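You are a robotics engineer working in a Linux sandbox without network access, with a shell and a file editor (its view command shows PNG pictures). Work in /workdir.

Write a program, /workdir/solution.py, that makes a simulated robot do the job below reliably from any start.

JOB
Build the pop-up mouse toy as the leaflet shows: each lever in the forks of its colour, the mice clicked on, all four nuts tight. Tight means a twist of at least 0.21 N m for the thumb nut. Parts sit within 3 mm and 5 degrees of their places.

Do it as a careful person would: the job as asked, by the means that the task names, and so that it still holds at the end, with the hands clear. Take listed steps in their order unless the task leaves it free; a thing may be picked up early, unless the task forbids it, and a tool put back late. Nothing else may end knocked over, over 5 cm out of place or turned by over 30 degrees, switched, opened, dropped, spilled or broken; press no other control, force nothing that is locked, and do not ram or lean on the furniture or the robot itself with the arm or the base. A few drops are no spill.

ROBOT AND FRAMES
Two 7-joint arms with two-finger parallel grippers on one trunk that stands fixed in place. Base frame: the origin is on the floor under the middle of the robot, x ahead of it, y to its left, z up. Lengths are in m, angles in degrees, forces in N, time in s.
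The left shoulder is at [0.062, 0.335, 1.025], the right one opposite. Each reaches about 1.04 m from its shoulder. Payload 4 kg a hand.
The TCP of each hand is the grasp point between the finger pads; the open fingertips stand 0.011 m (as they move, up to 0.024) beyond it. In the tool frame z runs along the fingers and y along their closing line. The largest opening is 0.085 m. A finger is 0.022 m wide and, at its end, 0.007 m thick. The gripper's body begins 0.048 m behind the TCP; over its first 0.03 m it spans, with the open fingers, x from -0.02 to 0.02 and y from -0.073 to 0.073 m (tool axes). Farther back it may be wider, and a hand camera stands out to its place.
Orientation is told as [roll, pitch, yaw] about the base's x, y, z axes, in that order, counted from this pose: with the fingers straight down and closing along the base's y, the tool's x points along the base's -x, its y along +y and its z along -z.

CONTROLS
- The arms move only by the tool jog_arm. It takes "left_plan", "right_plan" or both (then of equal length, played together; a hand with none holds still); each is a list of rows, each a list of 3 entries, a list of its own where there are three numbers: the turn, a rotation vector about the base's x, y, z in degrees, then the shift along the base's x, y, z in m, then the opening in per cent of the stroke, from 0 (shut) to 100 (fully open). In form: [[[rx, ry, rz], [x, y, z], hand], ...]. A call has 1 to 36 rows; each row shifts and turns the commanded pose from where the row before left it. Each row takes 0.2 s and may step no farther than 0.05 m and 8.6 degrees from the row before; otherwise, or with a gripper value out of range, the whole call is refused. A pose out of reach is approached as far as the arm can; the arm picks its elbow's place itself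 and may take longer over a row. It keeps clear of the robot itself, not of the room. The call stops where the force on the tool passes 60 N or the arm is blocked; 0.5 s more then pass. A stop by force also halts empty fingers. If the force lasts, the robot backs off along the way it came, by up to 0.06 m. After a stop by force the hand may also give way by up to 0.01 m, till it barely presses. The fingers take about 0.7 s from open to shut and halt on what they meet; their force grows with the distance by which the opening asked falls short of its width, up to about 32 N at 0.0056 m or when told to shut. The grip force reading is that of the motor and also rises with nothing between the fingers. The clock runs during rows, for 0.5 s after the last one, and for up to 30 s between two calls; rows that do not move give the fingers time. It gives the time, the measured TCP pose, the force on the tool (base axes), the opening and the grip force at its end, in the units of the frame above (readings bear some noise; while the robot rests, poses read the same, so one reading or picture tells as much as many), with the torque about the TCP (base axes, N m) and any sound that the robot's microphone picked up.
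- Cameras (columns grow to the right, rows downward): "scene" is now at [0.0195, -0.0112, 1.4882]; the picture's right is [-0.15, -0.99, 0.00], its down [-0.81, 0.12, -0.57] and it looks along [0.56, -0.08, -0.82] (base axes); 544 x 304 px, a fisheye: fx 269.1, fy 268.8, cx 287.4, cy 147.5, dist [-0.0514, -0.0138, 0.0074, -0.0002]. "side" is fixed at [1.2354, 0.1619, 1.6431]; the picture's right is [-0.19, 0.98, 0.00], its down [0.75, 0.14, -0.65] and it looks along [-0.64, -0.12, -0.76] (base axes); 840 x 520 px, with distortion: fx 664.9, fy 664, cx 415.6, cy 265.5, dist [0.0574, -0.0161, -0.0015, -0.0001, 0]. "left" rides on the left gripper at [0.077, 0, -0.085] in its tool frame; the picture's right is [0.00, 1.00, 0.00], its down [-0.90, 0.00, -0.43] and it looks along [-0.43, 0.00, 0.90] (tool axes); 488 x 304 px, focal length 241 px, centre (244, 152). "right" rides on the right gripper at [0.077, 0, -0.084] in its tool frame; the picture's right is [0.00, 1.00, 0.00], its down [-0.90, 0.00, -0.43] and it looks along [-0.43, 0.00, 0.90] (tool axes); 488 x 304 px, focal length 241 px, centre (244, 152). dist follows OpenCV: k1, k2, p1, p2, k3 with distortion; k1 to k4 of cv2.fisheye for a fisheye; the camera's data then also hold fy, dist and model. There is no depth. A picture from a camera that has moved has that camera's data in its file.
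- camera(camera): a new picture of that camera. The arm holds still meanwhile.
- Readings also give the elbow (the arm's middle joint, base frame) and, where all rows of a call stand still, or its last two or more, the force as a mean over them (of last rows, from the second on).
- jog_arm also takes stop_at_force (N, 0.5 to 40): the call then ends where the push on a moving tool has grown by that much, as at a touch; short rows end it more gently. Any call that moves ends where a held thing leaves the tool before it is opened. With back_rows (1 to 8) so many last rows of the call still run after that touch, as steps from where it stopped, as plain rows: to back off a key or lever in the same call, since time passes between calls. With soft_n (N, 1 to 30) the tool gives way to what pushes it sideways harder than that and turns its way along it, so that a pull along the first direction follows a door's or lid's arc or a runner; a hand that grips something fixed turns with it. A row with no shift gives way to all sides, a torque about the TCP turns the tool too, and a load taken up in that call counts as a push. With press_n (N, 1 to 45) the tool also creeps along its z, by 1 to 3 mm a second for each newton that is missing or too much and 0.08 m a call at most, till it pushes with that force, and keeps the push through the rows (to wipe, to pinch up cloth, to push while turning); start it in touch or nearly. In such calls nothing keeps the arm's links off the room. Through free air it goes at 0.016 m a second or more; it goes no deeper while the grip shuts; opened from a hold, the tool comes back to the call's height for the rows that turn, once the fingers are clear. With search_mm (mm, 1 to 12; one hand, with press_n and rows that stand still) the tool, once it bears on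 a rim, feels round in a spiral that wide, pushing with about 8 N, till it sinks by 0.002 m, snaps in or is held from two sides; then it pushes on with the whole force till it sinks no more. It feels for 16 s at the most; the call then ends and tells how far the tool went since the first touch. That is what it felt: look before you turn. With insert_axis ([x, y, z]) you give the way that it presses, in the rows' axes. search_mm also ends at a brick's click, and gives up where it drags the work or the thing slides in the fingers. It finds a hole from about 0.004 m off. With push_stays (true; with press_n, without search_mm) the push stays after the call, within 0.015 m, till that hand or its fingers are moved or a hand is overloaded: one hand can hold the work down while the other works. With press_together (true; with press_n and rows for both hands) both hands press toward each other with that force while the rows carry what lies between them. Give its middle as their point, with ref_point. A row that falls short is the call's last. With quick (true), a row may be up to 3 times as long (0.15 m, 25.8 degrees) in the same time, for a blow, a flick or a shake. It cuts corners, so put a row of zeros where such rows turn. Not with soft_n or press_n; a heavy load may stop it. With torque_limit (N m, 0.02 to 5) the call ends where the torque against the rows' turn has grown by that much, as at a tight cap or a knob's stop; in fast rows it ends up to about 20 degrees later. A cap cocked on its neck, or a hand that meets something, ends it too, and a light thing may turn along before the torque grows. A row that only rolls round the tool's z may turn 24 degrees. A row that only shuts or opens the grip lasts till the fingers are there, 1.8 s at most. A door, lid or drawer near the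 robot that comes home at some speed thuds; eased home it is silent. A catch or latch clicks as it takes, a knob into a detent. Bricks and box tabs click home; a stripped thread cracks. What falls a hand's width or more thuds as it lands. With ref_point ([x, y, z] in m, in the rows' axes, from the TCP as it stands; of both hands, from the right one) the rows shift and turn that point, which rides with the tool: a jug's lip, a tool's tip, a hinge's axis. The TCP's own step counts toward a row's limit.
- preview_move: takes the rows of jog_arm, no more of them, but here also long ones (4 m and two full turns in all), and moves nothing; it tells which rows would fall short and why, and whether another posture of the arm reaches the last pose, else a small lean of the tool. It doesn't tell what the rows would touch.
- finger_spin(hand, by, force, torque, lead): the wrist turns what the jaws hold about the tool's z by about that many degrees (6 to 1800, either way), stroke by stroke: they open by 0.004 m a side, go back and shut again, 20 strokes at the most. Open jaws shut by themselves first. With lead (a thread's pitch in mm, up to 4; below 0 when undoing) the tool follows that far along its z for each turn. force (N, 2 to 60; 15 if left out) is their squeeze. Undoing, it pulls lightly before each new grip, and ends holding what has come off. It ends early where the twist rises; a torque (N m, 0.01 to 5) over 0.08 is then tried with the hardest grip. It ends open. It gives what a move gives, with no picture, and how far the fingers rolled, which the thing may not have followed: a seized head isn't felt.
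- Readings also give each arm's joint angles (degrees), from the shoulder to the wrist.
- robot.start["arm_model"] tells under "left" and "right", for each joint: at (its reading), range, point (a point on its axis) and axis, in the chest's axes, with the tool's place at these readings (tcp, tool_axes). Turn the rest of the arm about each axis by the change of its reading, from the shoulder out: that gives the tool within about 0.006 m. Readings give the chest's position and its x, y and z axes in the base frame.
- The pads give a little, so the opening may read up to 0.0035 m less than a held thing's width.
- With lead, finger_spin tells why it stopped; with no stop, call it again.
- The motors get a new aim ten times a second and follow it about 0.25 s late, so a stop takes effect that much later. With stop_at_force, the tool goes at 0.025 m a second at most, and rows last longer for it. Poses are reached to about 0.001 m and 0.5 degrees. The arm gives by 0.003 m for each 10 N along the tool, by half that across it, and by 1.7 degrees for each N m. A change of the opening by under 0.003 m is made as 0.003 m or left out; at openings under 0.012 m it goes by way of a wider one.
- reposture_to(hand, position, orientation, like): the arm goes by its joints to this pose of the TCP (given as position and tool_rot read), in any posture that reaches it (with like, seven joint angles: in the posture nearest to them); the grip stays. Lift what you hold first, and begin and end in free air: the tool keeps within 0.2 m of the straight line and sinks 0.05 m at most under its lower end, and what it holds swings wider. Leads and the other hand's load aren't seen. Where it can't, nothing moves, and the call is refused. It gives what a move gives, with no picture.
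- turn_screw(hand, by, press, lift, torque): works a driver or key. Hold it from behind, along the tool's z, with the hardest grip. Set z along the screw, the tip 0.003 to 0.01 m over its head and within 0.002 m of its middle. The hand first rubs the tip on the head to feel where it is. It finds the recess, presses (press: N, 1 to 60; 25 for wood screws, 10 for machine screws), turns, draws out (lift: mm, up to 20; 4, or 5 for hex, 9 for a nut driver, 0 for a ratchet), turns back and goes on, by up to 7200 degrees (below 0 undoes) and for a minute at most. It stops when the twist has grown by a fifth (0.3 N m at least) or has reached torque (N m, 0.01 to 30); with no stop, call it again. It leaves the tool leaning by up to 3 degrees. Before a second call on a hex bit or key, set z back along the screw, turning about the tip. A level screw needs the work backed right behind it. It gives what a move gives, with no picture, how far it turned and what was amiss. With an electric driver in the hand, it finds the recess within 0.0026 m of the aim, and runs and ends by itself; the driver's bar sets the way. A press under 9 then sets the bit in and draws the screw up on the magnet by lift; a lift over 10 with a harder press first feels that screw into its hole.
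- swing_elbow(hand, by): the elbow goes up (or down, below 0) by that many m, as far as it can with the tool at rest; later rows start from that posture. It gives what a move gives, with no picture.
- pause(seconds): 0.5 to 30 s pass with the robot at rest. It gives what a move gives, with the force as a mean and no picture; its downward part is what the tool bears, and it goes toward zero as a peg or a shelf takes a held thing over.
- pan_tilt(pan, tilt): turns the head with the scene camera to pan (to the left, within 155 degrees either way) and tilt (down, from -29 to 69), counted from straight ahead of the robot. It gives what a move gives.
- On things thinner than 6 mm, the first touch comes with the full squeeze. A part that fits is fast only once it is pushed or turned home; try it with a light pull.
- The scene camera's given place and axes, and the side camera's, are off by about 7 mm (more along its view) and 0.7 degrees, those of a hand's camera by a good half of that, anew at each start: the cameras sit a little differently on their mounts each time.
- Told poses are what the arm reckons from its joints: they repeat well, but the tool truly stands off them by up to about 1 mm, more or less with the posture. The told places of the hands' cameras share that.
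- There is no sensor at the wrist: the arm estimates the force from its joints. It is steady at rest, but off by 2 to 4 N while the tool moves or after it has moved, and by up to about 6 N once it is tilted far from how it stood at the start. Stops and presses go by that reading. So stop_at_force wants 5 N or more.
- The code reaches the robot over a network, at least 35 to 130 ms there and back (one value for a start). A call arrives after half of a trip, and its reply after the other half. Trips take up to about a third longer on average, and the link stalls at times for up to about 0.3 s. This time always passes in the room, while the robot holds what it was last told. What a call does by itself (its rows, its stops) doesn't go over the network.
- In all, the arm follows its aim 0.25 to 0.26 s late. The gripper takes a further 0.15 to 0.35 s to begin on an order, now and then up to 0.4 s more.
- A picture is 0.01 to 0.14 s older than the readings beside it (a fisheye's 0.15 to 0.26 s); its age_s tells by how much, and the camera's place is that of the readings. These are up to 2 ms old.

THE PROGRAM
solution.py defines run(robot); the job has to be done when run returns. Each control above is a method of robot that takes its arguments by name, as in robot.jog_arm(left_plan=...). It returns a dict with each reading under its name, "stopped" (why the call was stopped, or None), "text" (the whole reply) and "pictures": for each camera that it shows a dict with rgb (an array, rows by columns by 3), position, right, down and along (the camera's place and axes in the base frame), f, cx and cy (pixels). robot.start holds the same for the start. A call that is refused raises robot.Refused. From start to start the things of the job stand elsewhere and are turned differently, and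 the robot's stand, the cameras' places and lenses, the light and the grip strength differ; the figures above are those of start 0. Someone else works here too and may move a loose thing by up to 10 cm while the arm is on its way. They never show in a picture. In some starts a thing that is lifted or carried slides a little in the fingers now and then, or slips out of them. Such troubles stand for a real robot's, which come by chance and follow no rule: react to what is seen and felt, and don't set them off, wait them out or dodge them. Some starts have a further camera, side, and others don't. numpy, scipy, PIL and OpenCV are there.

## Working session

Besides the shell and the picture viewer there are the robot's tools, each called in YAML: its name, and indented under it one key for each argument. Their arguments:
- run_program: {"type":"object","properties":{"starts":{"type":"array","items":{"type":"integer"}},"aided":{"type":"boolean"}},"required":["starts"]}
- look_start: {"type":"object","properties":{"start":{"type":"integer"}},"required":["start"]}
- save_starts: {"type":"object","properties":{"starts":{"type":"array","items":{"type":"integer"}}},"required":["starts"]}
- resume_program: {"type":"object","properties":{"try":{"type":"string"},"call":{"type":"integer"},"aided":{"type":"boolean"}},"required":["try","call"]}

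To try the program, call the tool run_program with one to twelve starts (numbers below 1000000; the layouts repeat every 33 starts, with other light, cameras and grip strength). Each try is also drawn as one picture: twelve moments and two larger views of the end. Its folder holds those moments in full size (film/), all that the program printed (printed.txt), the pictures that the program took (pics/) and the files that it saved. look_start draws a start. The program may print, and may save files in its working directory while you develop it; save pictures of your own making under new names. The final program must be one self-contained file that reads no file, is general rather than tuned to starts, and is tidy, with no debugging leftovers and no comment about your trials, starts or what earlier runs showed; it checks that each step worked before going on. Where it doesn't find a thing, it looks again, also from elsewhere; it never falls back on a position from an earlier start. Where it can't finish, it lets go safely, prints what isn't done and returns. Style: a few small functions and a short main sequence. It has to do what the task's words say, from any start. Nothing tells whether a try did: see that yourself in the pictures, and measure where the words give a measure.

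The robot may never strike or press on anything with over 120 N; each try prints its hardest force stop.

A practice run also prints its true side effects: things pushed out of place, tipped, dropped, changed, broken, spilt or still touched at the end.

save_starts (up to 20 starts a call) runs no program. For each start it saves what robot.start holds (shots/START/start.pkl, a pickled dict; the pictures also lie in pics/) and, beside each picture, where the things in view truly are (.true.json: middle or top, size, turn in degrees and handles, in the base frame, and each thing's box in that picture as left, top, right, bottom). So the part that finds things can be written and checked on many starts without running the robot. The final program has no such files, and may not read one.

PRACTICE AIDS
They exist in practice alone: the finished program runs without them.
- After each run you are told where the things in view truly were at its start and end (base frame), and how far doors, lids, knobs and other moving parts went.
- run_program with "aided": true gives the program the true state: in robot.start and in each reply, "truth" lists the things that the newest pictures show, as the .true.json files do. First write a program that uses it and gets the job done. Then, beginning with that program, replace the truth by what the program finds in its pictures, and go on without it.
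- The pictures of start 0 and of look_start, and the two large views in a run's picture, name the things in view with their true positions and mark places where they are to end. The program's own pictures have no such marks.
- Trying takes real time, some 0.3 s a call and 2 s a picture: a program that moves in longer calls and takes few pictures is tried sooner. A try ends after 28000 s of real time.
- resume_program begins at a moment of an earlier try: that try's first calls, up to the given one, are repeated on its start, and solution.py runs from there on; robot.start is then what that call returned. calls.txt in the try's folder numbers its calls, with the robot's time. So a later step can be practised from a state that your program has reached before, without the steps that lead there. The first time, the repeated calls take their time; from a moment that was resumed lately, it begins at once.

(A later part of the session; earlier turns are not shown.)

```bash
cd /workdir && cat src/a_geom* src/b_parts* src/c_vision*
```

```text
from collections import Counter, namedtuple
from contextlib import suppress
from functools import lru_cache
from itertools import cycle, islice, product

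import cv2
import numpy as np
from scipy.spatial import ConvexHull, cKDTree
from scipy.spatial.transform import Rotation

# ---------------------------------------------------------------- geometry
MM = 0.001
UP = np.array([0.0, 0.0, 1.0])
norm = np.linalg.norm


def pose(at=(0, 0, 0), **turns):
    """A 4x4 pose; the turns x=, y=, z= (degrees) follow each other about its own axes."""
    T = np.eye(4)
    T[:3, 3] = at
    if turns:
        T[:3, :3] = Rotation.from_euler("".join(turns).upper(), [list(turns.values())], degrees=True).as_matrix()[0]
    return T


def mm(*values):
    return np.array(values, float) * MM


def inv(T):
    return np.linalg.inv(T)


def moved(T, points):
    return np.asarray(points) @ T[:3, :3].T + T[:3, 3]


def shifted(T, by):
    return pose(by) @ T


def turned(T, rotation_vector, about):
    D = pose(about)
    D[:3, :3] = Rotation.from_rotvec(rotation_vector, degrees=True).as_matrix()
    return D @ shifted(T, -np.asarray(about))


def turn_between(A, B):
    return Rotation.from_matrix(B[:3, :3] @ A[:3, :3].T).as_rotvec(degrees=True)


def unit(v):
    return v / (norm(v, axis=-1, keepdims=True) + 1e-12)


def dot(a, b):
    return (a * b).sum(-1)


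def heading(v):
    return np.degrees(np.arctan2(v[..., 1], v[..., 0]))


def wrap(degrees):
    return (degrees + 180) % 360 - 180


def angle(a, b):
    return np.degrees(np.arccos(np.clip(dot(unit(a), unit(b)), -1, 1)))


def box(xs, ys, zs):
    return np.array(list(product(xs, ys, zs)), float) * MM


def lathe(profile, at=(0, 0, 0), sides=24, **turns):
    """The points of a turned solid; the profile holds (radius, height) in mm."""
    a = np.arange(sides) * 2 * np.pi / sides
    rings = [np.c_[r * np.cos(a), r * np.sin(a), np.full(sides, z)] for r, z in profile]
    return moved(pose(mm(*at), **turns), np.vstack(rings) * MM)


def spot(radius, at, proud=0.06, **turns):
    """A painted disc or the mouth of a hole, lying in a face."""
    return lathe([(radius, -0.3), (radius, proud)], at, 16, **turns)


def ball(radius, at):
    return lathe([(radius * np.cos(a), radius * np.sin(a)) for a in (-1.2, -0.6, 0, 0.6, 1.2)], at, 10)


class Solid:
    """A union of convex hulls."""

    def __init__(self, *pieces):
        self.hulls = [ConvexHull(points) for points in pieces]
        planes = [np.unique(h.equations.round(7), axis=0) for h in self.hulls]
        self.planes = np.vstack(planes)
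        self.first = np.cumsum([0] + [len(p) for p in planes[:-1]])
        self.corners = np.vstack(pieces)
        self.middle = (self.corners.min(0) + self.corners.max(0)) / 2
        self.radius = norm(self.corners - self.middle, axis=1).max()

    def distance(self, points):
        """Roughly how far the points lie outside."""
        d = points @ self.planes[:, :3].T + self.planes[:, 3]
        return np.maximum.reduceat(d, self.first, axis=1).min(1)

    def hides(self, eye, points, margin=0.3 * MM):
        """Whether the solid lies between the eye and each point."""
        length = norm(points - eye, axis=1, keepdims=True)
        rays = (points - eye) / length
        hidden = norm(np.cross(rays, self.middle - eye), axis=1) < self.radius
        rate = (rays[hidden] @ self.planes[:, :3].T + 1e-9).astype(np.float32)
        t = -(self.planes[:, :3] @ eye + self.planes[:, 3]).astype(np.float32) / rate
        enter = np.maximum.reduceat(np.where(rate < 0, t, 0), self.first, axis=1)
        leave = np.minimum.reduceat(np.where(rate > 0, t, 9), self.first, axis=1)
        hidden[hidden] = (np.minimum(leave, length[hidden] - margin) - enter > 0.1 * MM).any(1)
        return hidden


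class Shape(Solid):
    """Coloured convex pieces, with points along their edges and on their faces."""

    def __init__(self, *pieces, pitch=1.5 * MM):
        super().__init__(*(points for _, points in pieces))
        rows = [row for hull in self.hulls for row in self.edge_points(hull, pitch)]
        point, along, n1, n2 = map(np.array, zip(*rows))
        bend = (n1 * n2).sum(1, keepdims=True)
        bare = np.ones(len(point), bool)
        for a, b in ((n1, n2), (n2, n1)):
            bare &= self.distance(point + 3e-5 * (a - unit(b - bend * a))) > 0
        self.point, self.along, self.n1, self.n2 = (a[bare] for a in (point, along, n1, n2))
        self.sharp = bend[bare, 0] < 0.75
        rows = [(c, *row) for (c, _), hull in zip(pieces, self.hulls) for row in self.face_points(hull, 2 * pitch)]
        colour, skin, normal = map(np.array, zip(*rows))
        bare = self.distance(skin + 3e-5 * normal) > 0
        self.colour, self.skin, self.normal = colour[bare], skin[bare], normal[bare]
        self.cloud = np.vstack([self.skin, self.point[self.sharp]])

    @staticmethod
    def edge_points(hull, pitch):
        for i, k in product(range(len(hull.simplices)), range(3)):
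            j = hull.neighbors[i, k]
            n1, n2 = hull.equations[i, :3], hull.equations[j, :3]
            if j > i and n1 @ n2 < 0.9999:
                a, b = hull.points[np.delete(hull.simplices[i], k)]
                count = int(np.ceil(norm(b - a) / pitch - 0.3))
                for t in (np.arange(count) + 0.5) / max(count, 1):
                    yield a + t * (b - a), unit(b - a), n1, n2

    @staticmethod
    def face_points(hull, pitch):
        a, b, c = hull.points[hull.simplices].transpose(1, 0, 2)
        area = np.cumsum(norm(np.cross(b - a, c - a), axis=1))
        count = max(int(hull.area / pitch ** 2), 24)
        k = np.searchsorted(area, (np.arange(count) + 0.5) / count * area[-1])
        weights = np.random.default_rng(0).dirichlet((1, 1, 1), count)
        return zip(np.einsum("nk,nkd->nd", weights, hull.points[hull.simplices[k]]), hull.equations[k, :3])

    def edges(self, eye):
        """The indices of the edge points seen from the eye."""
        sight = unit(eye - self.point)
        f1, f2 = (sight * self.n1).sum(1), (sight * self.n2).sum(1)
        seen = np.flatnonzero(((f1 > 0) != (f2 > 0)) | (self.sharp & (f1 > 0)))
        return seen[~self.hides(eye, self.point[seen])]

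    def faces(self, eye):
        """The indices of the face points seen from the eye."""
        seen = np.flatnonzero((unit(eye - self.skin) * self.normal).sum(1) > 0.3)
        return seen[~self.hides(eye, self.skin[seen])]


# ---------------------------------------------------------------- the things, in mm
TABLE = 0.750
ROWS = {"red": 69, "green": 23, "blue": -23, "white": -69}
STUDS = list(product((50, -18), (104, -104)))


def base_shape():
    pieces = [("wood", box((-68.7, 68.7), (-119.7, 119.7), (0, 14))), ("wood", box((16, 28), (-84, 84), (14, 29))),
              ("wood", box((-68, -62), (-84, 84), (14, 22.5)))]
    pieces += [("", lathe([(4, 14), (4, 89), (3, 90)], (u, v, 0), 16)) for u, v in STUDS]
    horn = [(11, 31), (11, 43.2), (6.9, 43.2), (3.4, 38), (3.4, 31)]
    for (colour, row), side in product(ROWS.items(), (-1, 1)):
        faces = (row + 7.2 * side, row + 14 * side)
        pieces.append((colour, box((-54, -32), faces, (14, 31))))
        pieces += [(colour, np.array([mm(-43 + end * u, v, z) for v in faces for u, z in horn])) for end in (-1, 1)]
    return Shape(*pieces, pitch=2.5 * MM)


def lever_shape(colour):
    paw = "dark" if colour == "white" else "white"
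    toes = [(paw, spot(2.75, (u, side * v, 9))) for side in (-1, 1) for u, v in ((-46.1, 9.15), (-40.5, 3.45))]
    return Shape(("wood", box((-62, 80), (-6, 6), (-5, 5))), (colour, box((-62, -32), (-17, 17), (5, 9))),
                 ("wood", lathe([(3, -13), (3, 13)], sides=12, x=90)), ("wood", lathe([(6, 5), (6, 17)], (65, 0, 0))),
                 ("wood", lathe([(3.5, 17), (3.5, 25), (2.3, 27)], (65, 0, 0), 16)),
                 (paw, spot(5.8, (-51.7, 0, 9))), *toes, pitch=2 * MM)


MOUSE_BODY = ("grey", lathe([(11, 0), (11, 10), (10.4, 14), (8.5, 18), (5.6, 22), (2.3, 25)]))


def mouse_shape():
    pieces = [MOUSE_BODY, ("pink", ball(2.1, (0, 0, 25.4))), ("", spot(5.3, (0, 0, 0), x=180))]
    for side in (-1, 1):
        pieces += [("pink", lathe([(4.4, -0.85), (4.4, 0.85)], (3.7, side * 7.1, 18.2), 12, z=-14 * side, y=90)),
                   ("dark", ball(1.3, (-6.6, side * 3.6, 18.5)))]
    return Shape(*pieces, pitch=1.2 * MM)


def spacer_shape():
    return Shape(("wood", lathe([(10, -28), (10, 28)])), ("dark", spot(5, (0, 0, 28))),
                 ("dark", spot(5, (0, 0, -28), x=180)))


def board_shape():
    return Shape(("yellow", box((-48, 48), (-120, 120), (0, 8))),
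                 *[("", lathe([(17.85, 7.7), (17.85, 8.06)], (0, v, 0), 40)) for v in ROWS.values()],
                 *[("", spot(4.65, (u - 16, v, 8))) for u, v in STUDS], pitch=2.5 * MM)


def nut_shape():
    lobes = [("dark", lathe([(3.5, -7.5), (3.5, 7.5)], moved(pose(z=a), [11, 0, 0]), 12)) for a in range(0, 360, 45)]
    ends = [piece for z, x in ((7.5, 0), (-7.5, 180)) for piece in
            (("brass", spot(6.2, (0, 0, z), x=x)), ("dark", spot(4, (0, 0, z), 0.12, x=x)))]
    return Shape(("dark", lathe([(12.5, -7.5), (12.5, 7.5)], sides=16)), *lobes, *ends, pitch=1.2 * MM)


def tray_shape(*fittings):
    rims = [box((s * 141, s * 145), (-135, 135), (0, 13)) for s in (-1, 1)]
    rims += [box((-145, 145), (s * 131, s * 135), (0, 13)) for s in (-1, 1)]
    return Shape(("teal", box((-142, 142), (-132, 132), (0, 5))), *[("wood", p) for p in (*rims, *fittings)], pitch=4 * MM)


def fingertip(gap):
    """How far the fingertips stand beyond the TCP at this opening (mm)."""
    return np.interp(gap, (0, 25, 40, 60, 85), (24, 24, 22.5, 19, 11))


@lru_cache(None)
def finger_solid(gap):
    g, tip = gap / 2, fingertip(gap)
    pad = np.vstack([box((-7.5, 7.5), (g, g + 7), [tip]), box((-11, 11), (g, g + 7.5), (tip - 38, tip - 4))])
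    back = np.vstack([box((-8, 8), (g + 1, g + 13), (tip - 38, tip - 16)), box((-8, 8), [g + 7.5], [tip - 9])])
    links = np.vstack([box((-20, 20), (g - 4, g + 20), [tip - 39]), box((-20, 20), (min(g, 20), max(g + 32, 62)), (tip - 52, -75))])
    return Solid(*[piece * [1, side, 1] for piece in (pad, back, links) for side in (-1, 1)])


@lru_cache(None)
def hand_solid(gap):
    return Solid(*[hull.points for hull in finger_solid(gap).hulls], box((-31, 31), (-43, 43), (-100, -48)),
                 lathe([(40, -100), (48, -330)], sides=12), box((30, 99), (-15, 15), (-117, -78)),
                 box((-58, -30), (-18, 18), (-126, -79)), box((20, 75), (-48, 48), (-200, -140)))


def hand(at, yaw, lean=0):
    """The tool pointing down; at yaw 180 its camera is on the far side, and a lean lifts the camera."""
    return pose(at, z=yaw, y=180 + lean)


Hold = namedtuple("Hold", "pose width rough")


def grips(width, places, yaws, leans=(0,), depth=4, rise=0.1, rough=0, **side):
    """Holds whose fingertips go so deep past a place in the part (mm). A rough one serves only to move the part on the table."""
    return [Hold(pose(mm(*place), **side) @ hand(mm(0, 0, rise * abs(lean)), yaw, lean) @ pose(mm(0, 0, depth - fingertip(width))), width, rough)
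            for place, yaw, lean in product(places, yaws, leans)]


def crosswise(width, places):
    """Holds from above on a round part that lies on its side."""
    return [hold for roll in range(-21, 22, 7)
            for hold in grips(width, places, (0, 180), LEANS, 4 - abs(roll) / 15, rise=0.03, rough=1 + abs(roll) / 10, z=roll, y=-90)]


def circle(step, end=360, start=0, **turns):
    return [pose(z=a, **turns) for a in np.arange(start, end, step)]


class Kind:
    """A sort of thing: its shape, how it rests as a rule and after a fall, poses of it that look much alike, and its holds."""

    def __init__(self, name, shape, rests, tumbles=(), twins=(), lift=0.0, tilt=0.2, sketch=None, holds=()):
        self.name, self.shape, self.sketch, self.tilt = name, shape, sketch or shape, tilt
        self.holds, self.tools = holds, np.array([hold.pose for hold in holds])
        self.twins = [pose(shape.middle) @ T @ pose(-shape.middle) for T in twins]
        self.rests = [self.resting(T, (0, 0, TABLE + lift * MM)) for T in rests]
        self.spills = [self.resting(T, (0, 0, TABLE + z * MM)) for T in (*rests, *tumbles) for z in (3, 14, 30, 50, 78) if lift]

    def resting(self, T, place):
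        """The pose with the attitude of T in which the thing rests on this place."""
        return shifted(T, place - np.r_[moved(T, self.shape.middle)[:2], moved(T, self.shape.corners)[:, 2].min()])


LEANS, STEEP, AROUND = range(-40, 41, 10), range(-50, 51, 10), range(0, 360, 15)
BASE = Kind("base", base_shape(), circle(4), holds=grips(28, [(-43, 23, 35), (-43, -23, 35)], (0, 180), range(-20, 21, 10), rise=0))
LEVER_HOLDS = (grips(12, [(u, 0, 1) for u in (30, 40, 50, 58, 65)], (0, 180), LEANS, rise=0.11)
               + grips(12, [(65, 0, 11)], AROUND, LEANS, rough=1)
               + [hold for width, roll in ((10, 90), (12, 180), (10, -90))
                  for hold in grips(width, [(22, 0, 0), (38, 0, 0)], (0, 180), (-20, 0, 20), rough=1, x=roll)])
LEVERS = [Kind(f"{colour} lever", lever_shape(colour), circle(6), circle(6, y=5, x=85) + circle(6, y=5, x=-85) + circle(6, y=-8, x=180),
               twins=[pose(x=a) for a in range(-60, 61, 20)], lift=10, tilt=6, holds=LEVER_HOLDS) for colour in ROWS]
MOUSE = Kind("mouse", mouse_shape(), [pose()] + circle(20, y=97), twins=circle(24), lift=2.5, tilt=5, sketch=Shape(MOUSE_BODY),
             holds=grips(22, [(0, 0, 6.5)], AROUND, STEEP, rise=0.09) + crosswise(22, [(0, 0, 7)]))
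SPACER = Kind("spacer", spacer_shape(), [pose()] + circle(10, 180, y=90), lift=2.5, tilt=1,
              holds=grips(20, [(0, 0, 10)], range(0, 360, 30), STEEP, rise=0) + crosswise(20, [(0, 0, z) for z in (-15, 0, 15)]))
BOARD = Kind("board", board_shape(), circle(4, 180), lift=21, tilt=0.5,
             holds=grips(33, [(u, v, 5) for u in (-31.5, 31.5) for v in (-23, 23)], (90, 270)))
NUT = Kind("nut", nut_shape(), [pose()], circle(20, 180, y=90), twins=circle(11.25, 45), lift=2.5, tilt=6,
           holds=grips(29, [(0, 0, 0)], AROUND, LEANS, rise=0.05) + grips(29, [(0, 0, 0)], AROUND, STEEP, rough=1)
           + grips(29, [(0, 0, 0)], AROUND, LEANS, depth=1, rough=2.5))
RACK = Kind("lever tray", tray_shape(*[box((u - 4, u + 4), (-120, 120), (5, 14)) for u in (10, 100)]), circle(3, 31, -30))
TRAY = Kind("spacer tray", tray_shape(*[lathe([(3, 5), (3, 21)], (-20, v, 0), 8) for v in (-96, -32, 32, 96)]), circle(3, 31, -30))
LEAFLET = Kind("leaflet", Shape(("white", moved(pose(y=30), box((0, 1), (-214, 214), (1, 9)))), pitch=6 * MM), circle(2, 31, -30))
LEAFLET_ROOM = Shape(("", np.vstack([box((0, 320), (-226, 226), [0]), box([160], (-226, 226), [277])])), pitch=6 * MM)


class Thing:
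    def __init__(self, kind, T, score=0.0):
        self.kind, self.shape, self.pose, self.score = kind, kind.shape, T, score
        self.fast = False  # clicked on or screwed tight

    @property
    def middle(self):
        return moved(self.pose, self.shape.middle)

    @property
    def tilt(self):
        return angle(self.pose[:3, 2], UP)

    @property
    def cloud(self):
        return moved(self.pose, self.shape.cloud)

    def distance(self, points):
        return self.shape.distance(moved(inv(self.pose), np.atleast_2d(points)))


class FingerOutline:
    """Edges of the open fingers that the hand's own camera sees, in the tool frame."""
    LINES = [[9.91, -49.02, 7.09, 9.96, -43.93, 6.92], [7.36, -42.54, 10.19, -5.19, -42.54, 10.22],
             [-11.36, -42.55, 6.45, -11.46, -42.54, -25.34], [11.06, -43.16, 4.17, 11.19, -43.06, -25.89],
             [11.06, -48.11, 5.33, 11.06, -48.35, -24.02], [10.97, -48.32, -27.69, 10.86, -44.66, -27.51],
             [11.61, -49.8, 0.05, 11.86, -55.3, -4.99], [7.56, -54.24, -12.83, 7.03, -54.72, -24.96],
             [25.71, -34.86, -33.13, 25.13, -34.06, -29.96], [13.15, -43.37, -30.69, 13.13, -43.45, -34.27],
             [19.74, -38.04, -30.86, 18.11, -41.43, -31.22], [11.52, -68.22, -34.57, 10.48, -70.75, -33.17]]

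    def __init__(self):
        ends = np.reshape(self.LINES, (-1, 2, 3)) * MM
        a, b = np.vstack([ends, ends * [1, -1, 1]]).transpose(1, 0, 2)
        self.point = np.linspace(a, b, 7).reshape(-1, 3)
        self.along = np.tile(unit(b - a), (7, 1))

    def edges(self, eye):
        return np.arange(len(self.point))


class Seat:
    """Where a part belongs on the base. It meets the seat at the height entry and is in below bite (mm); lean limits the hand."""

    def __init__(self, name, kind, place, entry, bite, lean, turns=360, on=None):
        self.name, self.kind, self.pose, self.entry, self.bite = name, kind, pose(mm(*place)), entry * MM, bite * MM
        self.lean, self.turns, self.on = lean, circle(turns), on


CORNERS = dict(zip(("rear left", "rear right", "front left", "front right"), STUDS))
FORKS = [Seat(kind.name, kind, (-43, v, 34), 14, 8, 31) for kind, v in zip(LEVERS, ROWS.values())]
STEPS = [FORKS,
         [Seat(f"mouse on the {fork.name}", MOUSE, (22, v, 51), 10, 9, 21, on=fork) for fork, v in zip(FORKS, ROWS.values())],
         [Seat(f"{corner} spacer", SPACER, (u, v, 42), 76, 72, 21, 15) for corner, (u, v) in CORNERS.items()],
         [Seat("cheese board", BOARD, (16, 0, 70), 20, 14, 3, 180)],
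         [Seat(f"{corner} nut", NUT, (u, v, 85.5), 13, 10.7, 3, 15) for corner, (u, v) in CORNERS.items()]]
SEATS = [seat for step in STEPS for seat in step]


# ---------------------------------------------------------------- seeing
# Hue (degrees), saturation and brightness of each colour.
COLOURS = {"red": ((-15, 17), (0.4, 2), (0.25, 2)), "green": ((84, 140), (0.25, 2), (0.2, 2)),
           "blue": ((198, 240), (0.28, 2), (0.25, 2)), "white": (None, (-1, 0.17), (0.66, 2)),
           "grey": (None, (-1, 0.2), (0.3, 0.93)), "dark": (None, (-1, 2), (-1, 0.45)),
           "pink": ((-45, 16), (0.12, 0.5), (0.4, 2)), "wood": ((22, 62), (0.2, 0.66), (0.4, 2)),
           "yellow": ((43, 70), (0.2, 2), (0.5, 2)), "teal": ((150, 195), (0.13, 0.55), (0.2, 2)),
           "brass": ((20, 65), (0.15, 2), (0.35, 2))}


def ramp(value, limits, width):
    return np.clip(np.minimum(value - limits[0], limits[1] - value) / width + 0.5, 0, 1)


def sample(image, pixels):
    if not pixels.size:
        return np.zeros(pixels.shape[:-1] + image.shape[2:])
    flat = pixels.reshape(-1, pixels.shape[-2], 2).astype(np.float32)
    return cv2.remap(image, flat, None, cv2.INTER_LINEAR).reshape(pixels.shape[:-1] + image.shape[2:])


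def camera_frame(picture):
    T = pose(picture["position"])
    T[:3, :3] = Rotation.from_matrix(np.array([picture[k] for k in ("right", "down", "along")]).T).as_matrix()
    return T


class View:
    """A picture of a hand's camera: its colours, its edges, and the pixels that the hand leaves free."""

    def __init__(self, picture, frame, gains=(1, 1, 1), tool=None, gap=None):
        self.rgb = picture["rgb"].astype(np.float32)
        self.shade = 0.5 if frame[2, 3] < TABLE + 0.3 else 1  # a hand close by takes light away
        self.frame, self.eye = frame, frame[:3, 3]
        self.f, self.centre = picture["f"], np.array([picture["cx"], picture["cy"]]) - 0.5
        fine = cv2.GaussianBlur(cv2.resize(self.rgb, None, fx=2, fy=2, interpolation=cv2.INTER_CUBIC), (0, 0), 1)
        gx, gy = cv2.Sobel(fine, -1, 1, 0) / 4, cv2.Sobel(fine, -1, 0, 1) / 4
        self.tensor = np.dstack([(gx * gx).mean(2), (gx * gy).mean(2), (gy * gy).mean(2)])
        balanced = np.minimum(cv2.GaussianBlur(self.rgb, (0, 0), 0.6) * gains / 255, min(gains))
        self.hsv = cv2.cvtColor(balanced.astype(np.float32), cv2.COLOR_RGB2HSV)
        self.maps = {}
        self.inside = np.pad(np.ones(np.subtract(self.rgb.shape[:2], 4), np.float32), 2)
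        self.free, self.tool, self.fingers = self.inside.copy(), tool, tool is not None and finger_solid(gap)
        for hull in self.fingers.hulls if self.fingers else ():
            cv2.fillConvexPoly(self.free, cv2.convexHull(self.project(moved(tool, hull.points)).round().astype(np.int32)), 0)
        self.free = cv2.erode(self.free, np.ones((3, 3)))

    def project(self, points):
        local = (points - self.eye) @ self.frame[:3, :3]
        return local[..., :2] / np.maximum(local[..., 2:], 0.01) * self.f + self.centre

    def sees(self, points):
        return sample(self.free, self.project(np.atleast_2d(points))) > 0.5

    def colour(self, name):
        if name not in self.maps:
            hue, saturation, (dim, bright) = COLOURS[name]
            h, s, v = cv2.split(self.hsv)
            self.maps[name] = ramp(s, saturation, 0.08) * ramp(v, (dim * self.shade, bright), 0.15)
            if hue:
                self.maps[name] *= ramp(wrap(h - np.mean(hue)) + np.mean(hue), hue, 6).astype(np.float32)
        return self.maps[name]

    def lines(self):
        """The directions of the edges, in the table's axes, as three pictures."""
        if "lines" not in self.maps:
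            xx, xy, yy = cv2.split(cv2.resize(self.tensor, None, fx=0.5, fy=0.5, interpolation=cv2.INTER_AREA))
            (a, b), (c, d) = unit(self.frame[:2, :2]).tolist()
            parts = (a * a * xx + 2 * a * b * xy + b * b * yy, a * c * xx + (a * d + b * c) * xy + b * d * yy,
                     c * c * xx + 2 * c * d * xy + d * d * yy)
            self.maps["lines"] = [cv2.GaussianBlur(part / (xx + yy + 40), (0, 0), 0.6) for part in parts]
        return self.maps["lines"]

    def strength(self, pixels, normals):
        """How strong an edge lies across each normal."""
        xx, xy, yy = np.moveaxis(sample(self.tensor, pixels * 2 + 0.5), -1, 0)
        nx, ny = normals[..., 0], normals[..., 1]
        across = xx * nx * nx + 2 * xy * nx * ny + yy * ny * ny
        return np.sqrt(np.maximum(across - 1.5 * (xx + yy - across), 0))

    def nearest_edges(self, pixels, normals, reach):
        """The way along each normal to the likeliest edge, and the trust in it."""
        steps = np.arange(-reach - 1, reach + 1.01, 0.25)
        g = self.strength(pixels[:, None] + steps[:, None] * normals[:, None], normals[:, None])
        mid = g[:, 1:-1]
        merit = (mid > g[:, :-2]) * (mid >= g[:, 2:]) * mid / (mid + 10) * np.exp(-0.85 * (steps[1:-1] / reach) ** 2)
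        k = merit.argmax(1)
        a, b, c = (g[np.arange(len(g)), k + i] for i in range(3))
        way = steps[k + 1] + 0.25 * np.clip(0.5 * (a - c) / (a - 2 * b + c - 1e-6), -1, 1)
        return way, (merit.max(1) > 0) * b ** 2 / (b ** 2 + 36)

    def bare(self, points, others):
        """Which points neither the fingers nor other things hide."""
        def hidden(solid, T, among):
            return solid.hides(moved(inv(T), self.eye), moved(inv(T), points[among]))

        bare = (sample(self.inside, self.project(points)) > 0.5) & (points[:, 2] > TABLE + 0.5 * MM)
        doubt = bare & ~self.sees(points)
        if self.fingers and doubt.any():
            bare[doubt] = ~hidden(self.fingers, self.tool, doubt)
        for thing in others:
            bare[bare] = ~hidden(thing.shape, thing.pose, bare)
        return bare

    def outline(self, shape, T, others=()):
        """The edge points of a shape that show in this view, with their normals in the picture."""
        k = shape.edges(moved(inv(T), self.eye))
        k = k[self.bare(moved(T, shape.point[k]), others)]
        points = moved(T, shape.point[k])
        tangent = unit(self.project(points + 1e-4 * shape.along[k] @ T[:3, :3].T) - self.project(points))
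        return points, tangent[:, ::-1] * [1, -1]


def fit(shape, T, views, spread, others=(), reaches=(4, 2.5, 1.5, 1.2), about=None, axes=np.eye(3)):
    """Slides a shape onto the edges in the views; spread is the trust in T (mm and degrees, by axis)."""
    about = moved(T, shape.middle) if about is None else about
    scale = np.kron(np.diag([MM, np.pi / 180]), axes) * np.array(spread, float)
    start, x = T, np.zeros(6)
    for reach in reaches:
        rows, ways, trusts = [], [], []
        for view in views:
            points, normals = view.outline(shape, T, others)
            pixels = view.project(points)
            way, trust = view.nearest_edges(pixels, normals, reach)
            depth = (points - view.eye) @ view.frame[:3, 2]
            pull = np.c_[normals * view.f, -((pixels - view.centre) * normals).sum(1)] @ view.frame[:3, :3].T / depth[:, None]
            rows.append(np.c_[pull, np.cross(points - about - scale[:3] @ x, pull)] @ scale)
            ways.append(way)
            trusts.append(trust)
        J, way, trust = map(np.concatenate, (rows, ways, trusts))
        step = np.zeros(6)
        for _ in range(4):
            w = trust / (1 + ((way - J @ step) / (0.35 * reach)) ** 2)
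            step = np.linalg.solve((J.T * w) @ J + np.eye(6), (J.T * w) @ way - x)
        x += step
        T = shifted(turned(start, np.degrees(scale[3:] @ x), about), scale[:3] @ x)
    return T


def calibrate(pictures, tools):
    """How the camera truly sits against its told place, and its white balance, both from the open fingers."""
    mounts = [inv(tool) @ camera_frame(p) for p, tool in zip(pictures, tools)]
    mount = pose(np.mean(mounts, 0)[:3, 3])
    mount[:3, :3] = Rotation.from_matrix(np.mean(mounts, 0)[:3, :3]).as_matrix()
    dim = np.median([np.sqrt(np.minimum(p["rgb"].max(2), 130) / 130) * 255 for p in pictures], 0)
    view = View(dict(pictures[0], rgb=np.dstack([dim] * 3)), tools[0] @ mount)
    fingers = FingerOutline()
    points, normals = view.outline(fingers, tools[0])

    def clearness(points):
        g = view.strength(view.project(points), normals)
        return (g / (g + 15)).mean(-1)

    shifts = box(*[np.arange(-reach, reach, 0.8) for reach in (11, 11, 19)]) @ view.frame[:3, :3].T
    likeliest = shifts[np.argsort(-np.concatenate([clearness(points + part[:, None]) for part in np.array_split(shifts, 8)]))[:30]]
    fits = [fit(fingers, shifted(tools[0], shift), [view], (9, 9, 9, 0.8, 0.8, 0.8), reaches=(3, 2, 1.5, 1.5), about=view.eye) for shift in likeliest]
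    T = max(fits, key=lambda T: clearness(moved(T @ inv(tools[0]), points)))
    flanks = view.project(moved(T, box([11], (-45.5, 45.5), range(-22, 0, 2))))
    grey = np.median([sample(p["rgb"].astype(np.float32), flanks) for p in pictures], (0, 1))
    return inv(mount) @ inv(T) @ view.frame @ BIAS, np.array([1.04, 1.01, 0.95]) * grey.mean() / grey


BIAS = pose(mm(0, -1.3, -0.5))
```

```bash
cd /workdir && cat src/d_find* src/e_arm*
```

```text
# ---------------------------------------------------------------- finding
SURE = 0.48  # the likeness from which a thing counts as seen


def screens(things, shape, T, views):
    """The things that may hide a part of this shape in the views."""
    sights = np.vstack([np.linspace(moved(T, shape.middle), view.eye, 20) for view in views])
    return [t for t in things if t.kind not in (RACK, TRAY, LEAFLET) and t.distance(sights).min() < shape.radius + 0.01]


def facing(views, point, count=4):
    """The nearest views that show a point."""
    return sorted((v for v in views if v.sees(point)[0]), key=lambda v: norm(v.eye - point))[:count]


def likeness(shape, T, views, others=(), nudges=np.eye(4)[None]):
    """How well edges and colours bear out a shape at T, for each small nudge of it (0 to 1)."""
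    def pixels(points):
        return view.project(np.einsum("nij,pj->npi", nudges[:, :3, :3], points, optimize=True) + nudges[:, None, :3, 3])

    edges, colours = [], {}
    for view in views:
        points, normals = view.outline(shape, T, others)
        every = len(points) // 400 + 1
        g = view.strength(pixels(points[::every]), normals[::every])
        edges.append(g / (g + 7))
        k = shape.faces(moved(inv(T), view.eye))
        k = k[view.bare(moved(T, shape.skin[k]), others)]
        for name in set(shape.colour[k]) - {""}:
            points = moved(T, shape.skin[k][shape.colour[k] == name])
            colours.setdefault(name, []).append(sample(view.colour(name), pixels(points[::len(points) // 100 + 1])))
    if not colours:
        return np.zeros(len(nudges))
    colours = [np.hstack(c) for c in colours.values()]
    weights = [c.shape[1] ** 0.5 for c in colours]
    edges = np.hstack(edges)
    return 0.6 * edges.sum(1) / (edges.shape[1] + 5) + 0.4 * np.average([c.mean(1) for c in colours], 0, weights)


def shake(shape, T, views, spread, others=(), scales=(1, 0.6, 0.3), count=150):
    """The best of many poses around T, and its likeness."""
    dice = np.random.default_rng(0)
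    for scale in scales:
        x = dice.normal(size=(count, 6)) * spread * scale
        x[0] = 0
        about = moved(T, shape.middle)
        nudges = np.tile(np.eye(4), (count, 1, 1))
        nudges[:, :3, :3] = Rotation.from_rotvec(x[:, 3:], degrees=True).as_matrix()
        nudges[:, :3, 3] = about + x[:, :3] * MM - nudges[:, :3, :3] @ about
        scores = likeness(shape, T, views, others, nudges)
        T = nudges[scores.argmax()] @ T
    return scores.max(), T


def best(scored, count):
    return [T for _, T in sorted(scored, key=lambda pair: -pair[0])[:count]]


def settle(kind, guesses, views, others=(), play=3.0, lift=None, tilt=None):
    """The thing that the views show near one of the guessed poses; play, lift (mm) and tilt say how far off it may be."""
    shape, tilt = kind.shape, tilt or kind.tilt
    spread = np.array([play, play, lift or min(tilt + 0.7, 3), tilt, tilt, min(np.degrees(play * MM / shape.radius), 8)])
    guesses = best([shake(shape, T, views, spread, others) for T in guesses], 3)
    if kind.twins:
        guesses = best([shake(shape, T @ twin, views, spread, others, (0.3,), 40) for T in guesses for twin in kind.twins], 4)
        guesses = [shake(shape, T, views, spread, others, (0.6, 0.3))[1] for T in guesses]
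    fits = [fit(shape, T, views, 2 * spread, others, (*wide, 2.5, 1.5, 1.5, 1.2)) for T in guesses for wide in ((), (6, 4))]
    return max((Thing(kind, T, likeness(shape, T, views, others)[0]) for T in fits), key=lambda thing: thing.score)


class Map:
    """The views laid over each other on level planes above the table."""
    LEVEL = 6 * MM

    def __init__(self, views, low, high, mirages=()):
        self.views, self.low, self.high, self.layers = views, np.array(low), np.array(high), {}
        self.mirages = mirages

    def layer(self, name, level, cell):
        """A colour's share in each cell, or with name 0 to 2 a part of the tensor of the edges."""
        if (name, level, cell) not in self.layers:
            if cell > 2:
                fine = self.layer(name, level, 2)
                layer = cv2.resize(fine, None, fx=2 / cell, fy=2 / cell, interpolation=cv2.INTER_AREA)
            else:
                total, count = np.zeros((2, *((self.high - self.low) / (2 * MM)).astype(int)), np.float32)
                for view in self.views:
                    to_table = np.array([[0, 2 * MM, self.low[0] + MM], [2 * MM, 0, self.low[1] + MM], [0, 0, TABLE + level * self.LEVEL]])
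                    lens = np.array([[view.f, 0, view.centre[0]], [0, view.f, view.centre[1]], [0, 0, 1]])
                    H = lens @ view.frame[:3, :3].T @ (to_table - np.outer(view.eye, [0, 0, 1]))
                    free, image = (cv2.warpPerspective(a, H, total.shape[::-1], flags=cv2.INTER_LINEAR | cv2.WARP_INVERSE_MAP)
                                   for a in (view.free, view.colour(name) if name in COLOURS else view.lines()[name]))
                    total += free * image
                    count += free
                layer = total / (count + 0.3)
            self.layers[name, level, cell] = layer
        return self.layers[name, level, cell]

    @staticmethod
    def marks(shape, T):
        """The traits by which a resting shape shows from above, each a list of (layer, place, weight)."""
        eye = moved(inv(T), UP * 99)
        k = shape.faces(eye)
        skin, names = moved(T, shape.skin[k]), shape.colour[k]
        traits = {}
        for name in set(names) - {""}:
            points = skin[names == name][::(names == name).sum() // 25 + 1]
            traits[name] = [(name, p, 1 / len(points)) for p in points]
        k = shape.edges(eye)
        points, along = moved(T, shape.point[k]), unit(shape.along[k] @ T[:3, :3].T)
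        lengthwise = np.abs(along @ T[:3, 1]) < 0.7
        for way in (True, False):
            chosen = np.flatnonzero(lengthwise == way)[::(lengthwise == way).sum() // 24 + 1]
            traits[way] = [(i, p, w / len(chosen)) for p, (x, y, _) in zip(points[chosen], along[chosen])
                           for i, w in enumerate((y * y - 0.3, -2 * x * y, x * x - 0.3))]
        halo = (points + np.multiply.outer((-7 * MM, 7 * MM), np.cross(along, UP))).reshape(-1, 3)
        gap, nearest = cKDTree(skin[:, :2]).query(halo[:, :2])
        for name in set(names) & {"dark", "grey", "yellow", *ROWS}:
            out = halo[(gap > 5 * MM) & (names[nearest] == name)]
            out = out[::len(out) // 16 + 1]
            traits[name] += [(name, p, -0.8 / len(out)) for p in out]
        return list(traits.values())

    def response(self, trait, cell):
        total = np.zeros_like(self.layer(0, 1, cell))
        for name, p, weight in trait:
            layer = self.layer(name, round((p[2] - TABLE) / self.LEVEL), cell)
            i, j = np.round(p[:2] / (cell * MM)).astype(int)
            rows, columns = (slice(max(-d, 0), max(n - max(d, 0), 0)) for d, n in zip((i, j), total.shape))
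            total[rows, columns] += np.float32(weight) * layer[rows.start + i:rows.stop + i, columns.start + j:columns.stop + j]
        return np.log(np.maximum(total, 0) + 0.04)

    def hints(self, kind, rests):
        """Sets of poses at which a thing of this kind may be, the likeliest first."""
        cell = 2 if kind.shape.radius < 0.05 else 4
        scores = np.array([np.mean([self.response(t, cell) for t in self.marks(kind.sketch, T)], 0) for T in rests], np.float16)
        top = np.exp(scores.max(0).astype(np.float32))
        for _ in range(40):
            i, j = np.unravel_index(top.argmax(), top.shape)
            at = np.r_[self.low + (np.array([i, j]) + 0.5) * cell * MM, 0]
            yield [shifted(rests[k], at) for k in np.argsort(-scores[:, i, j])[:19 if kind is MOUSE else 3 if rests is kind.rests else 10]]
            cv2.circle(top, (int(j), int(i)), int(18 / cell), 0, -1)

    def examine(self, kind, guesses, known, **play):
        """The thing near the guesses; it scores less where a close look was in vain, and nothing if it is another lever."""
        views = facing(self.views, moved(guesses[0], kind.shape.middle))
        if not views:
            return Thing(kind, guesses[0])
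        thing = settle(kind, guesses, views, screens(known, kind.shape, guesses[0], views), **play)
        thing.score -= 0.02 * bool(play) + 0.06 * sum(norm(thing.middle - place) < 0.02 for place in self.mirages)
        if kind in LEVERS and kind is not max(LEVERS, key=lambda other: likeness(other.shape, thing.pose, views)[0]):
            thing.score = 0
        return thing

    def find(self, kind, count, known, earlier=()):
        """Up to count things of a kind that are not among the known ones; if in doubt, also tumbled or on top of others."""
        def taken(T, among):
            core = moved(T, kind.shape.hulls[0].points.mean(0))
            return any(other.distance(core)[0] < 1.5 * MM for other in among)

        found, things = [self.examine(kind, [T], known) for T in earlier], []
        for rests, spare, play in ((kind.rests, 3 if count > 1 else 1, {}), (kind.spills, 4, dict(lift=5, tilt=6))):
            clear = [thing for thing in things if thing.score > (0.52 if kind is MOUSE else 0.62)]
            if rests and len(clear) < count:
                hints = (guesses for guesses in self.hints(kind, rests) if not taken(guesses[0], known + clear))
                found += [self.examine(kind, guesses, known, **play) for guesses in islice(hints, count - len(clear) + spare)]
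                things = []
                for thing in sorted(found, key=lambda thing: -thing.score):
                    if thing.score > SURE and not taken(thing.pose, known + things):
                        things.append(thing)
        return things[:count]

    def clutter(self, known):
        """Points over whatever else lies on the table."""
        other = 1 - np.maximum(self.layer("wood", 2, 4), self.layer("teal", 2, 4)) > 0.75
        cells = np.argwhere(cv2.morphologyEx(other.astype(np.uint8), cv2.MORPH_OPEN, np.ones((12, 12))))
        points = np.c_[self.low + (cells + 0.5) * 4 * MM, np.full(len(cells), TABLE + 0.03)]
        return points[cKDTree(np.vstack([t.cloud[:, :2] for t in known])).query(points[:, :2])[0] > 0.012]


# ---------------------------------------------------------------- the arms
class Mishap(Exception):
    """A step went wrong; a new try may mend it."""


class Arm:
    UPPER, FORE, WRIST, REACH = 0.421, 0.3145, 0.3095, 0.726
    OVERHEAD = TABLE + 0.11  # nothing but the leaflet stands this high
    GIVE = 0.3 * MM  # sideways, for each newton

    def __init__(self, robot, side):
        self.robot, self.side, self.sign = robot, side, 1 if side == "left" else -1
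        self.shoulder = np.array([0.061, 0.332 * self.sign, 1.025])
        self.home = hand((0.40, 0.56 * self.sign, 1.0), 180 + 25 * self.sign)
        self.reading = robot.start
        self.aim, self.opening = self.tool, 85
        self.fix, self.gains = None, None
        self.held, self.hold, self.origin, self.width = None, None, None, 0
        self.clicked = False

    @property
    def tool(self):
        roll, pitch, yaw = self.reading[f"{self.side}_tool_rot"]
        return pose(self.reading[f"{self.side}_position"], z=yaw, y=pitch, x=roll) @ pose(y=180)

    @property
    def gap(self):
        return self.reading[f"{self.side}_finger_gap"] / MM

    @property
    def force(self):
        return np.array(self.reading[f"{self.side}_wrist_force"])

    def effort(self, T, lift=0.04):
        """How awkward each of these tool poses is; endless if it, or the pose so much higher, is out of reach."""
        x, z = T[..., :3, 0], T[..., :3, 2]
        wrist = T[..., :3, 3] - self.WRIST * z - self.shoulder
        span, raised = norm(wrist, axis=-1), norm(wrist + lift * UP, axis=-1)
        side = unit(np.cross(UP, wrist))
        bend = np.arccos(np.clip((span ** 2 + self.FORE ** 2 - self.UPPER ** 2) / (2 * span * self.FORE), -1, 1))[..., None]
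        forearm = np.cos(bend) * unit(wrist) + np.sin(bend) * np.cross(side, unit(wrist))
        hinge = unit(np.cross(forearm, z))
        q5, q6 = angle(hinge, side), angle(forearm, z)
        q7, lean = angle(x, np.cross(z, hinge)), angle(z, -UP)
        twist = np.abs(wrap(heading(self.upright(T)) - heading(wrist)))
        easy = (span > 0.28) & (raised < self.REACH) & (q5 < 95) & (q6 > 12) & (q6 < 112) & (np.maximum(q7, twist) < 160)
        cost = (lean / 22) ** 2 + (q5 / 60) ** 2 + (q7 / 120) ** 4 + np.maximum(raised - 0.70, 0) / 0.015
        return np.where(easy, cost, np.inf)

    @staticmethod
    def upright(T):
        """The tool's x once the tool is swung to point straight down."""
        x, z = T[..., :3, 0], T[..., :3, 2]
        return x + x[..., 2:] / (1.000001 - z[..., 2:]) * (z - UP)

    def split(self, T):
        """A pose as place, swing from the vertical and twist, the last counted without passing the wrist's stop."""
        swing = unit(np.cross(-UP, T[:3, 2])) * angle(-UP, T[:3, 2])
        bearing = heading(T[:3, 3] - self.WRIST * T[:3, 2] - self.shoulder)
        return np.r_[T[:3, 3], swing, bearing + wrap(heading(self.upright(T)) - bearing)]

    def between(self, A, B):
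        a, b = self.split(A), self.split(B)
        count = int(max(norm(b[:3] - a[:3]) / 0.008, norm(b[3:] - a[3:]) / 1.3)) + 2
        return [turned(hand(v[:3], v[6] + 180), v[3:6], v[:3]) for v in np.linspace(a, b, count)[1:]]

    def lowest(self, T, opening=0):
        points = hand_solid(round(opening or self.opening or self.gap)).corners
        if self.held:
            points = np.vstack([points, moved(inv(self.hold), self.held.shape.corners)])
        return moved(T, points)[:, 2].min()

    def aloft(self, T):
        """The pose raised clear of the table's things."""
        return self.raised(T, max(self.OVERHEAD - self.lowest(T), 0))

    def raised(self, T, by):
        """The pose so much higher, and drawn in if it is then out of reach."""
        T = shifted(T, UP * by)
        wrist = T[:3, 3] - self.WRIST * T[:3, 2] - self.shoulder
        excess = max(norm(wrist[:2]) - np.sqrt(self.REACH ** 2 - wrist[2] ** 2), 0)
        return shifted(T, -excess * unit(wrist * [1, 1, 0]))

    def call(self, control, **options):
        self.reading = getattr(self.robot, control)(**options)
        self.clicked |= "heard: snap" in self.reading["text"]
        if self.held:
            self.held.pose = self.tool @ inv(self.hold)
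        return self.reading["stopped"]

    def follow(self, legs, step=0.047, rest=0, loaded=False, **options):
        """Runs along chains of poses; gives the reason if the arm stopped on the way."""
        rows, percent = [], round(self.opening / 0.85, 1)
        for leg in legs:
            for T, after in zip(leg, leg[1:] + [None]):
                if after is None or norm((after - self.aim)[:3, 3]) > step or norm(turn_between(self.aim, after)) > 8.2:
                    count = int(max(norm((T - self.aim)[:3, 3]) / step, norm(turn_between(self.aim, T)) / 8.2) - 1e-6) + 1
                    for left in range(count, 0, -1):
                        turn, shift = (turn_between(self.aim, T) / left).round(1), ((T - self.aim)[:3, 3] / left).round(4)
                        self.aim = shifted(turned(self.aim, turn, self.aim[:3, 3]), shift)
                        rows.append([turn.tolist(), shift.tolist(), percent])
        rows += [[[0, 0, 0], [0, 0, 0], percent]] * rest
        stopped = None
        while rows and not stopped:
            stopped = self.call("jog_arm", **{f"{self.side}_plan": rows[:36]}, **options)
            rows = rows[36:]
        off, turn = (self.tool - self.aim)[:3, 3], turn_between(self.aim, self.tool)
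        if stopped:
            self.aim = self.tool
        elif not loaded and not options:
            share = 0.4 if norm(off) < 0.004 and norm(turn) < 2.5 else 1
            self.aim = shifted(turned(self.aim, share * turn, self.aim[:3, 3]), share * off)
        return stopped

    def move(self, T, **options):
        return self.follow([self.between(self.aim, T)], **options)

    def travel(self, T):
        """Goes to a pose over the tops of the things."""
        start, end = self.aloft(self.aim), self.aloft(T)
        legs = [self.between(self.aim, start), [self.aloft(P) for P in self.between(start, end)], self.between(end, T)]
        stopped = self.follow(legs, rest=1)
        if stopped or norm((self.tool - T)[:3, 3]) > 0.005 or norm(turn_between(self.tool, T)) > 3:
            raise Mishap(stopped or f"the {self.side} arm fell short")

    def rise(self, by):
        return self.move(self.raised(self.aim, by), step=0.02, rest=1)

    def over(self, T):
        return (self.tool - T)[2, 3]

    def press(self, T, force, depth):
        """Presses down in small steps, each set back on the plumb line through T, until a click, this force, or this depth under T."""
        idle = self.force
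        for _ in range(40):
            load = self.force - idle
            if self.clicked or load[2] > force or self.over(T) < -depth:
                break
            drift = (self.tool - T)[:3, 3] - self.GIVE * load
            aim = turned(self.aim, 0.7 * turn_between(self.tool, T), self.aim[:3, 3])
            self.move(shifted(aim, np.r_[-0.8 * drift[:2], -2.2 * MM]), loaded=True)
        self.move(self.tool, step=0.008, rest=1, loaded=True)

    def set_opening(self, opening):
        self.opening = min(opening, 85)
        self.follow([], rest=3)

    def straighten(self):
        """Goes home by the joints, elbow up."""
        self.move(self.aloft(self.aim))
        with suppress(self.robot.Refused):
            self.call("reposture_to", hand=self.side, position=self.home[:3, 3].tolist(), orientation=[0, 0, -155 * self.sign],
                      like=[-34 * self.sign, 20, 0, 90, 0, 70, 0])
        self.aim = self.tool
        with suppress(Mishap):
            self.park()

    def park(self):
        if norm((self.aim - self.home)[:3, 3]) > 0.01:
            self.travel(self.home)

    def picture(self):
        return self.robot.camera(camera=self.side)["pictures"][self.side]

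    def view(self, picture, tool):
        return View(picture, camera_frame(picture) @ self.fix, self.gains, tool, round(self.gap))

    def look(self):
        return self.view(self.picture(), self.tool)

    def sweep(self, shift):
        """Views from above of this arm's half of the table."""
        self.opening, pictures, tools = 85, [], []
        for row, x in enumerate((0.42, 0.58, 0.74)):
            for y in (0.5, 0.3, 0.1)[::(-1) ** row]:
                self.travel(hand(shift + (x, y * self.sign, 0.97), 180, 25))
                pictures.append(self.picture())
                tools.append(self.tool)
        self.park()
        if self.fix is None:
            self.fix, self.gains = calibrate(pictures, tools)
        return [self.view(picture, tool) for picture, tool in zip(pictures, tools)]
```

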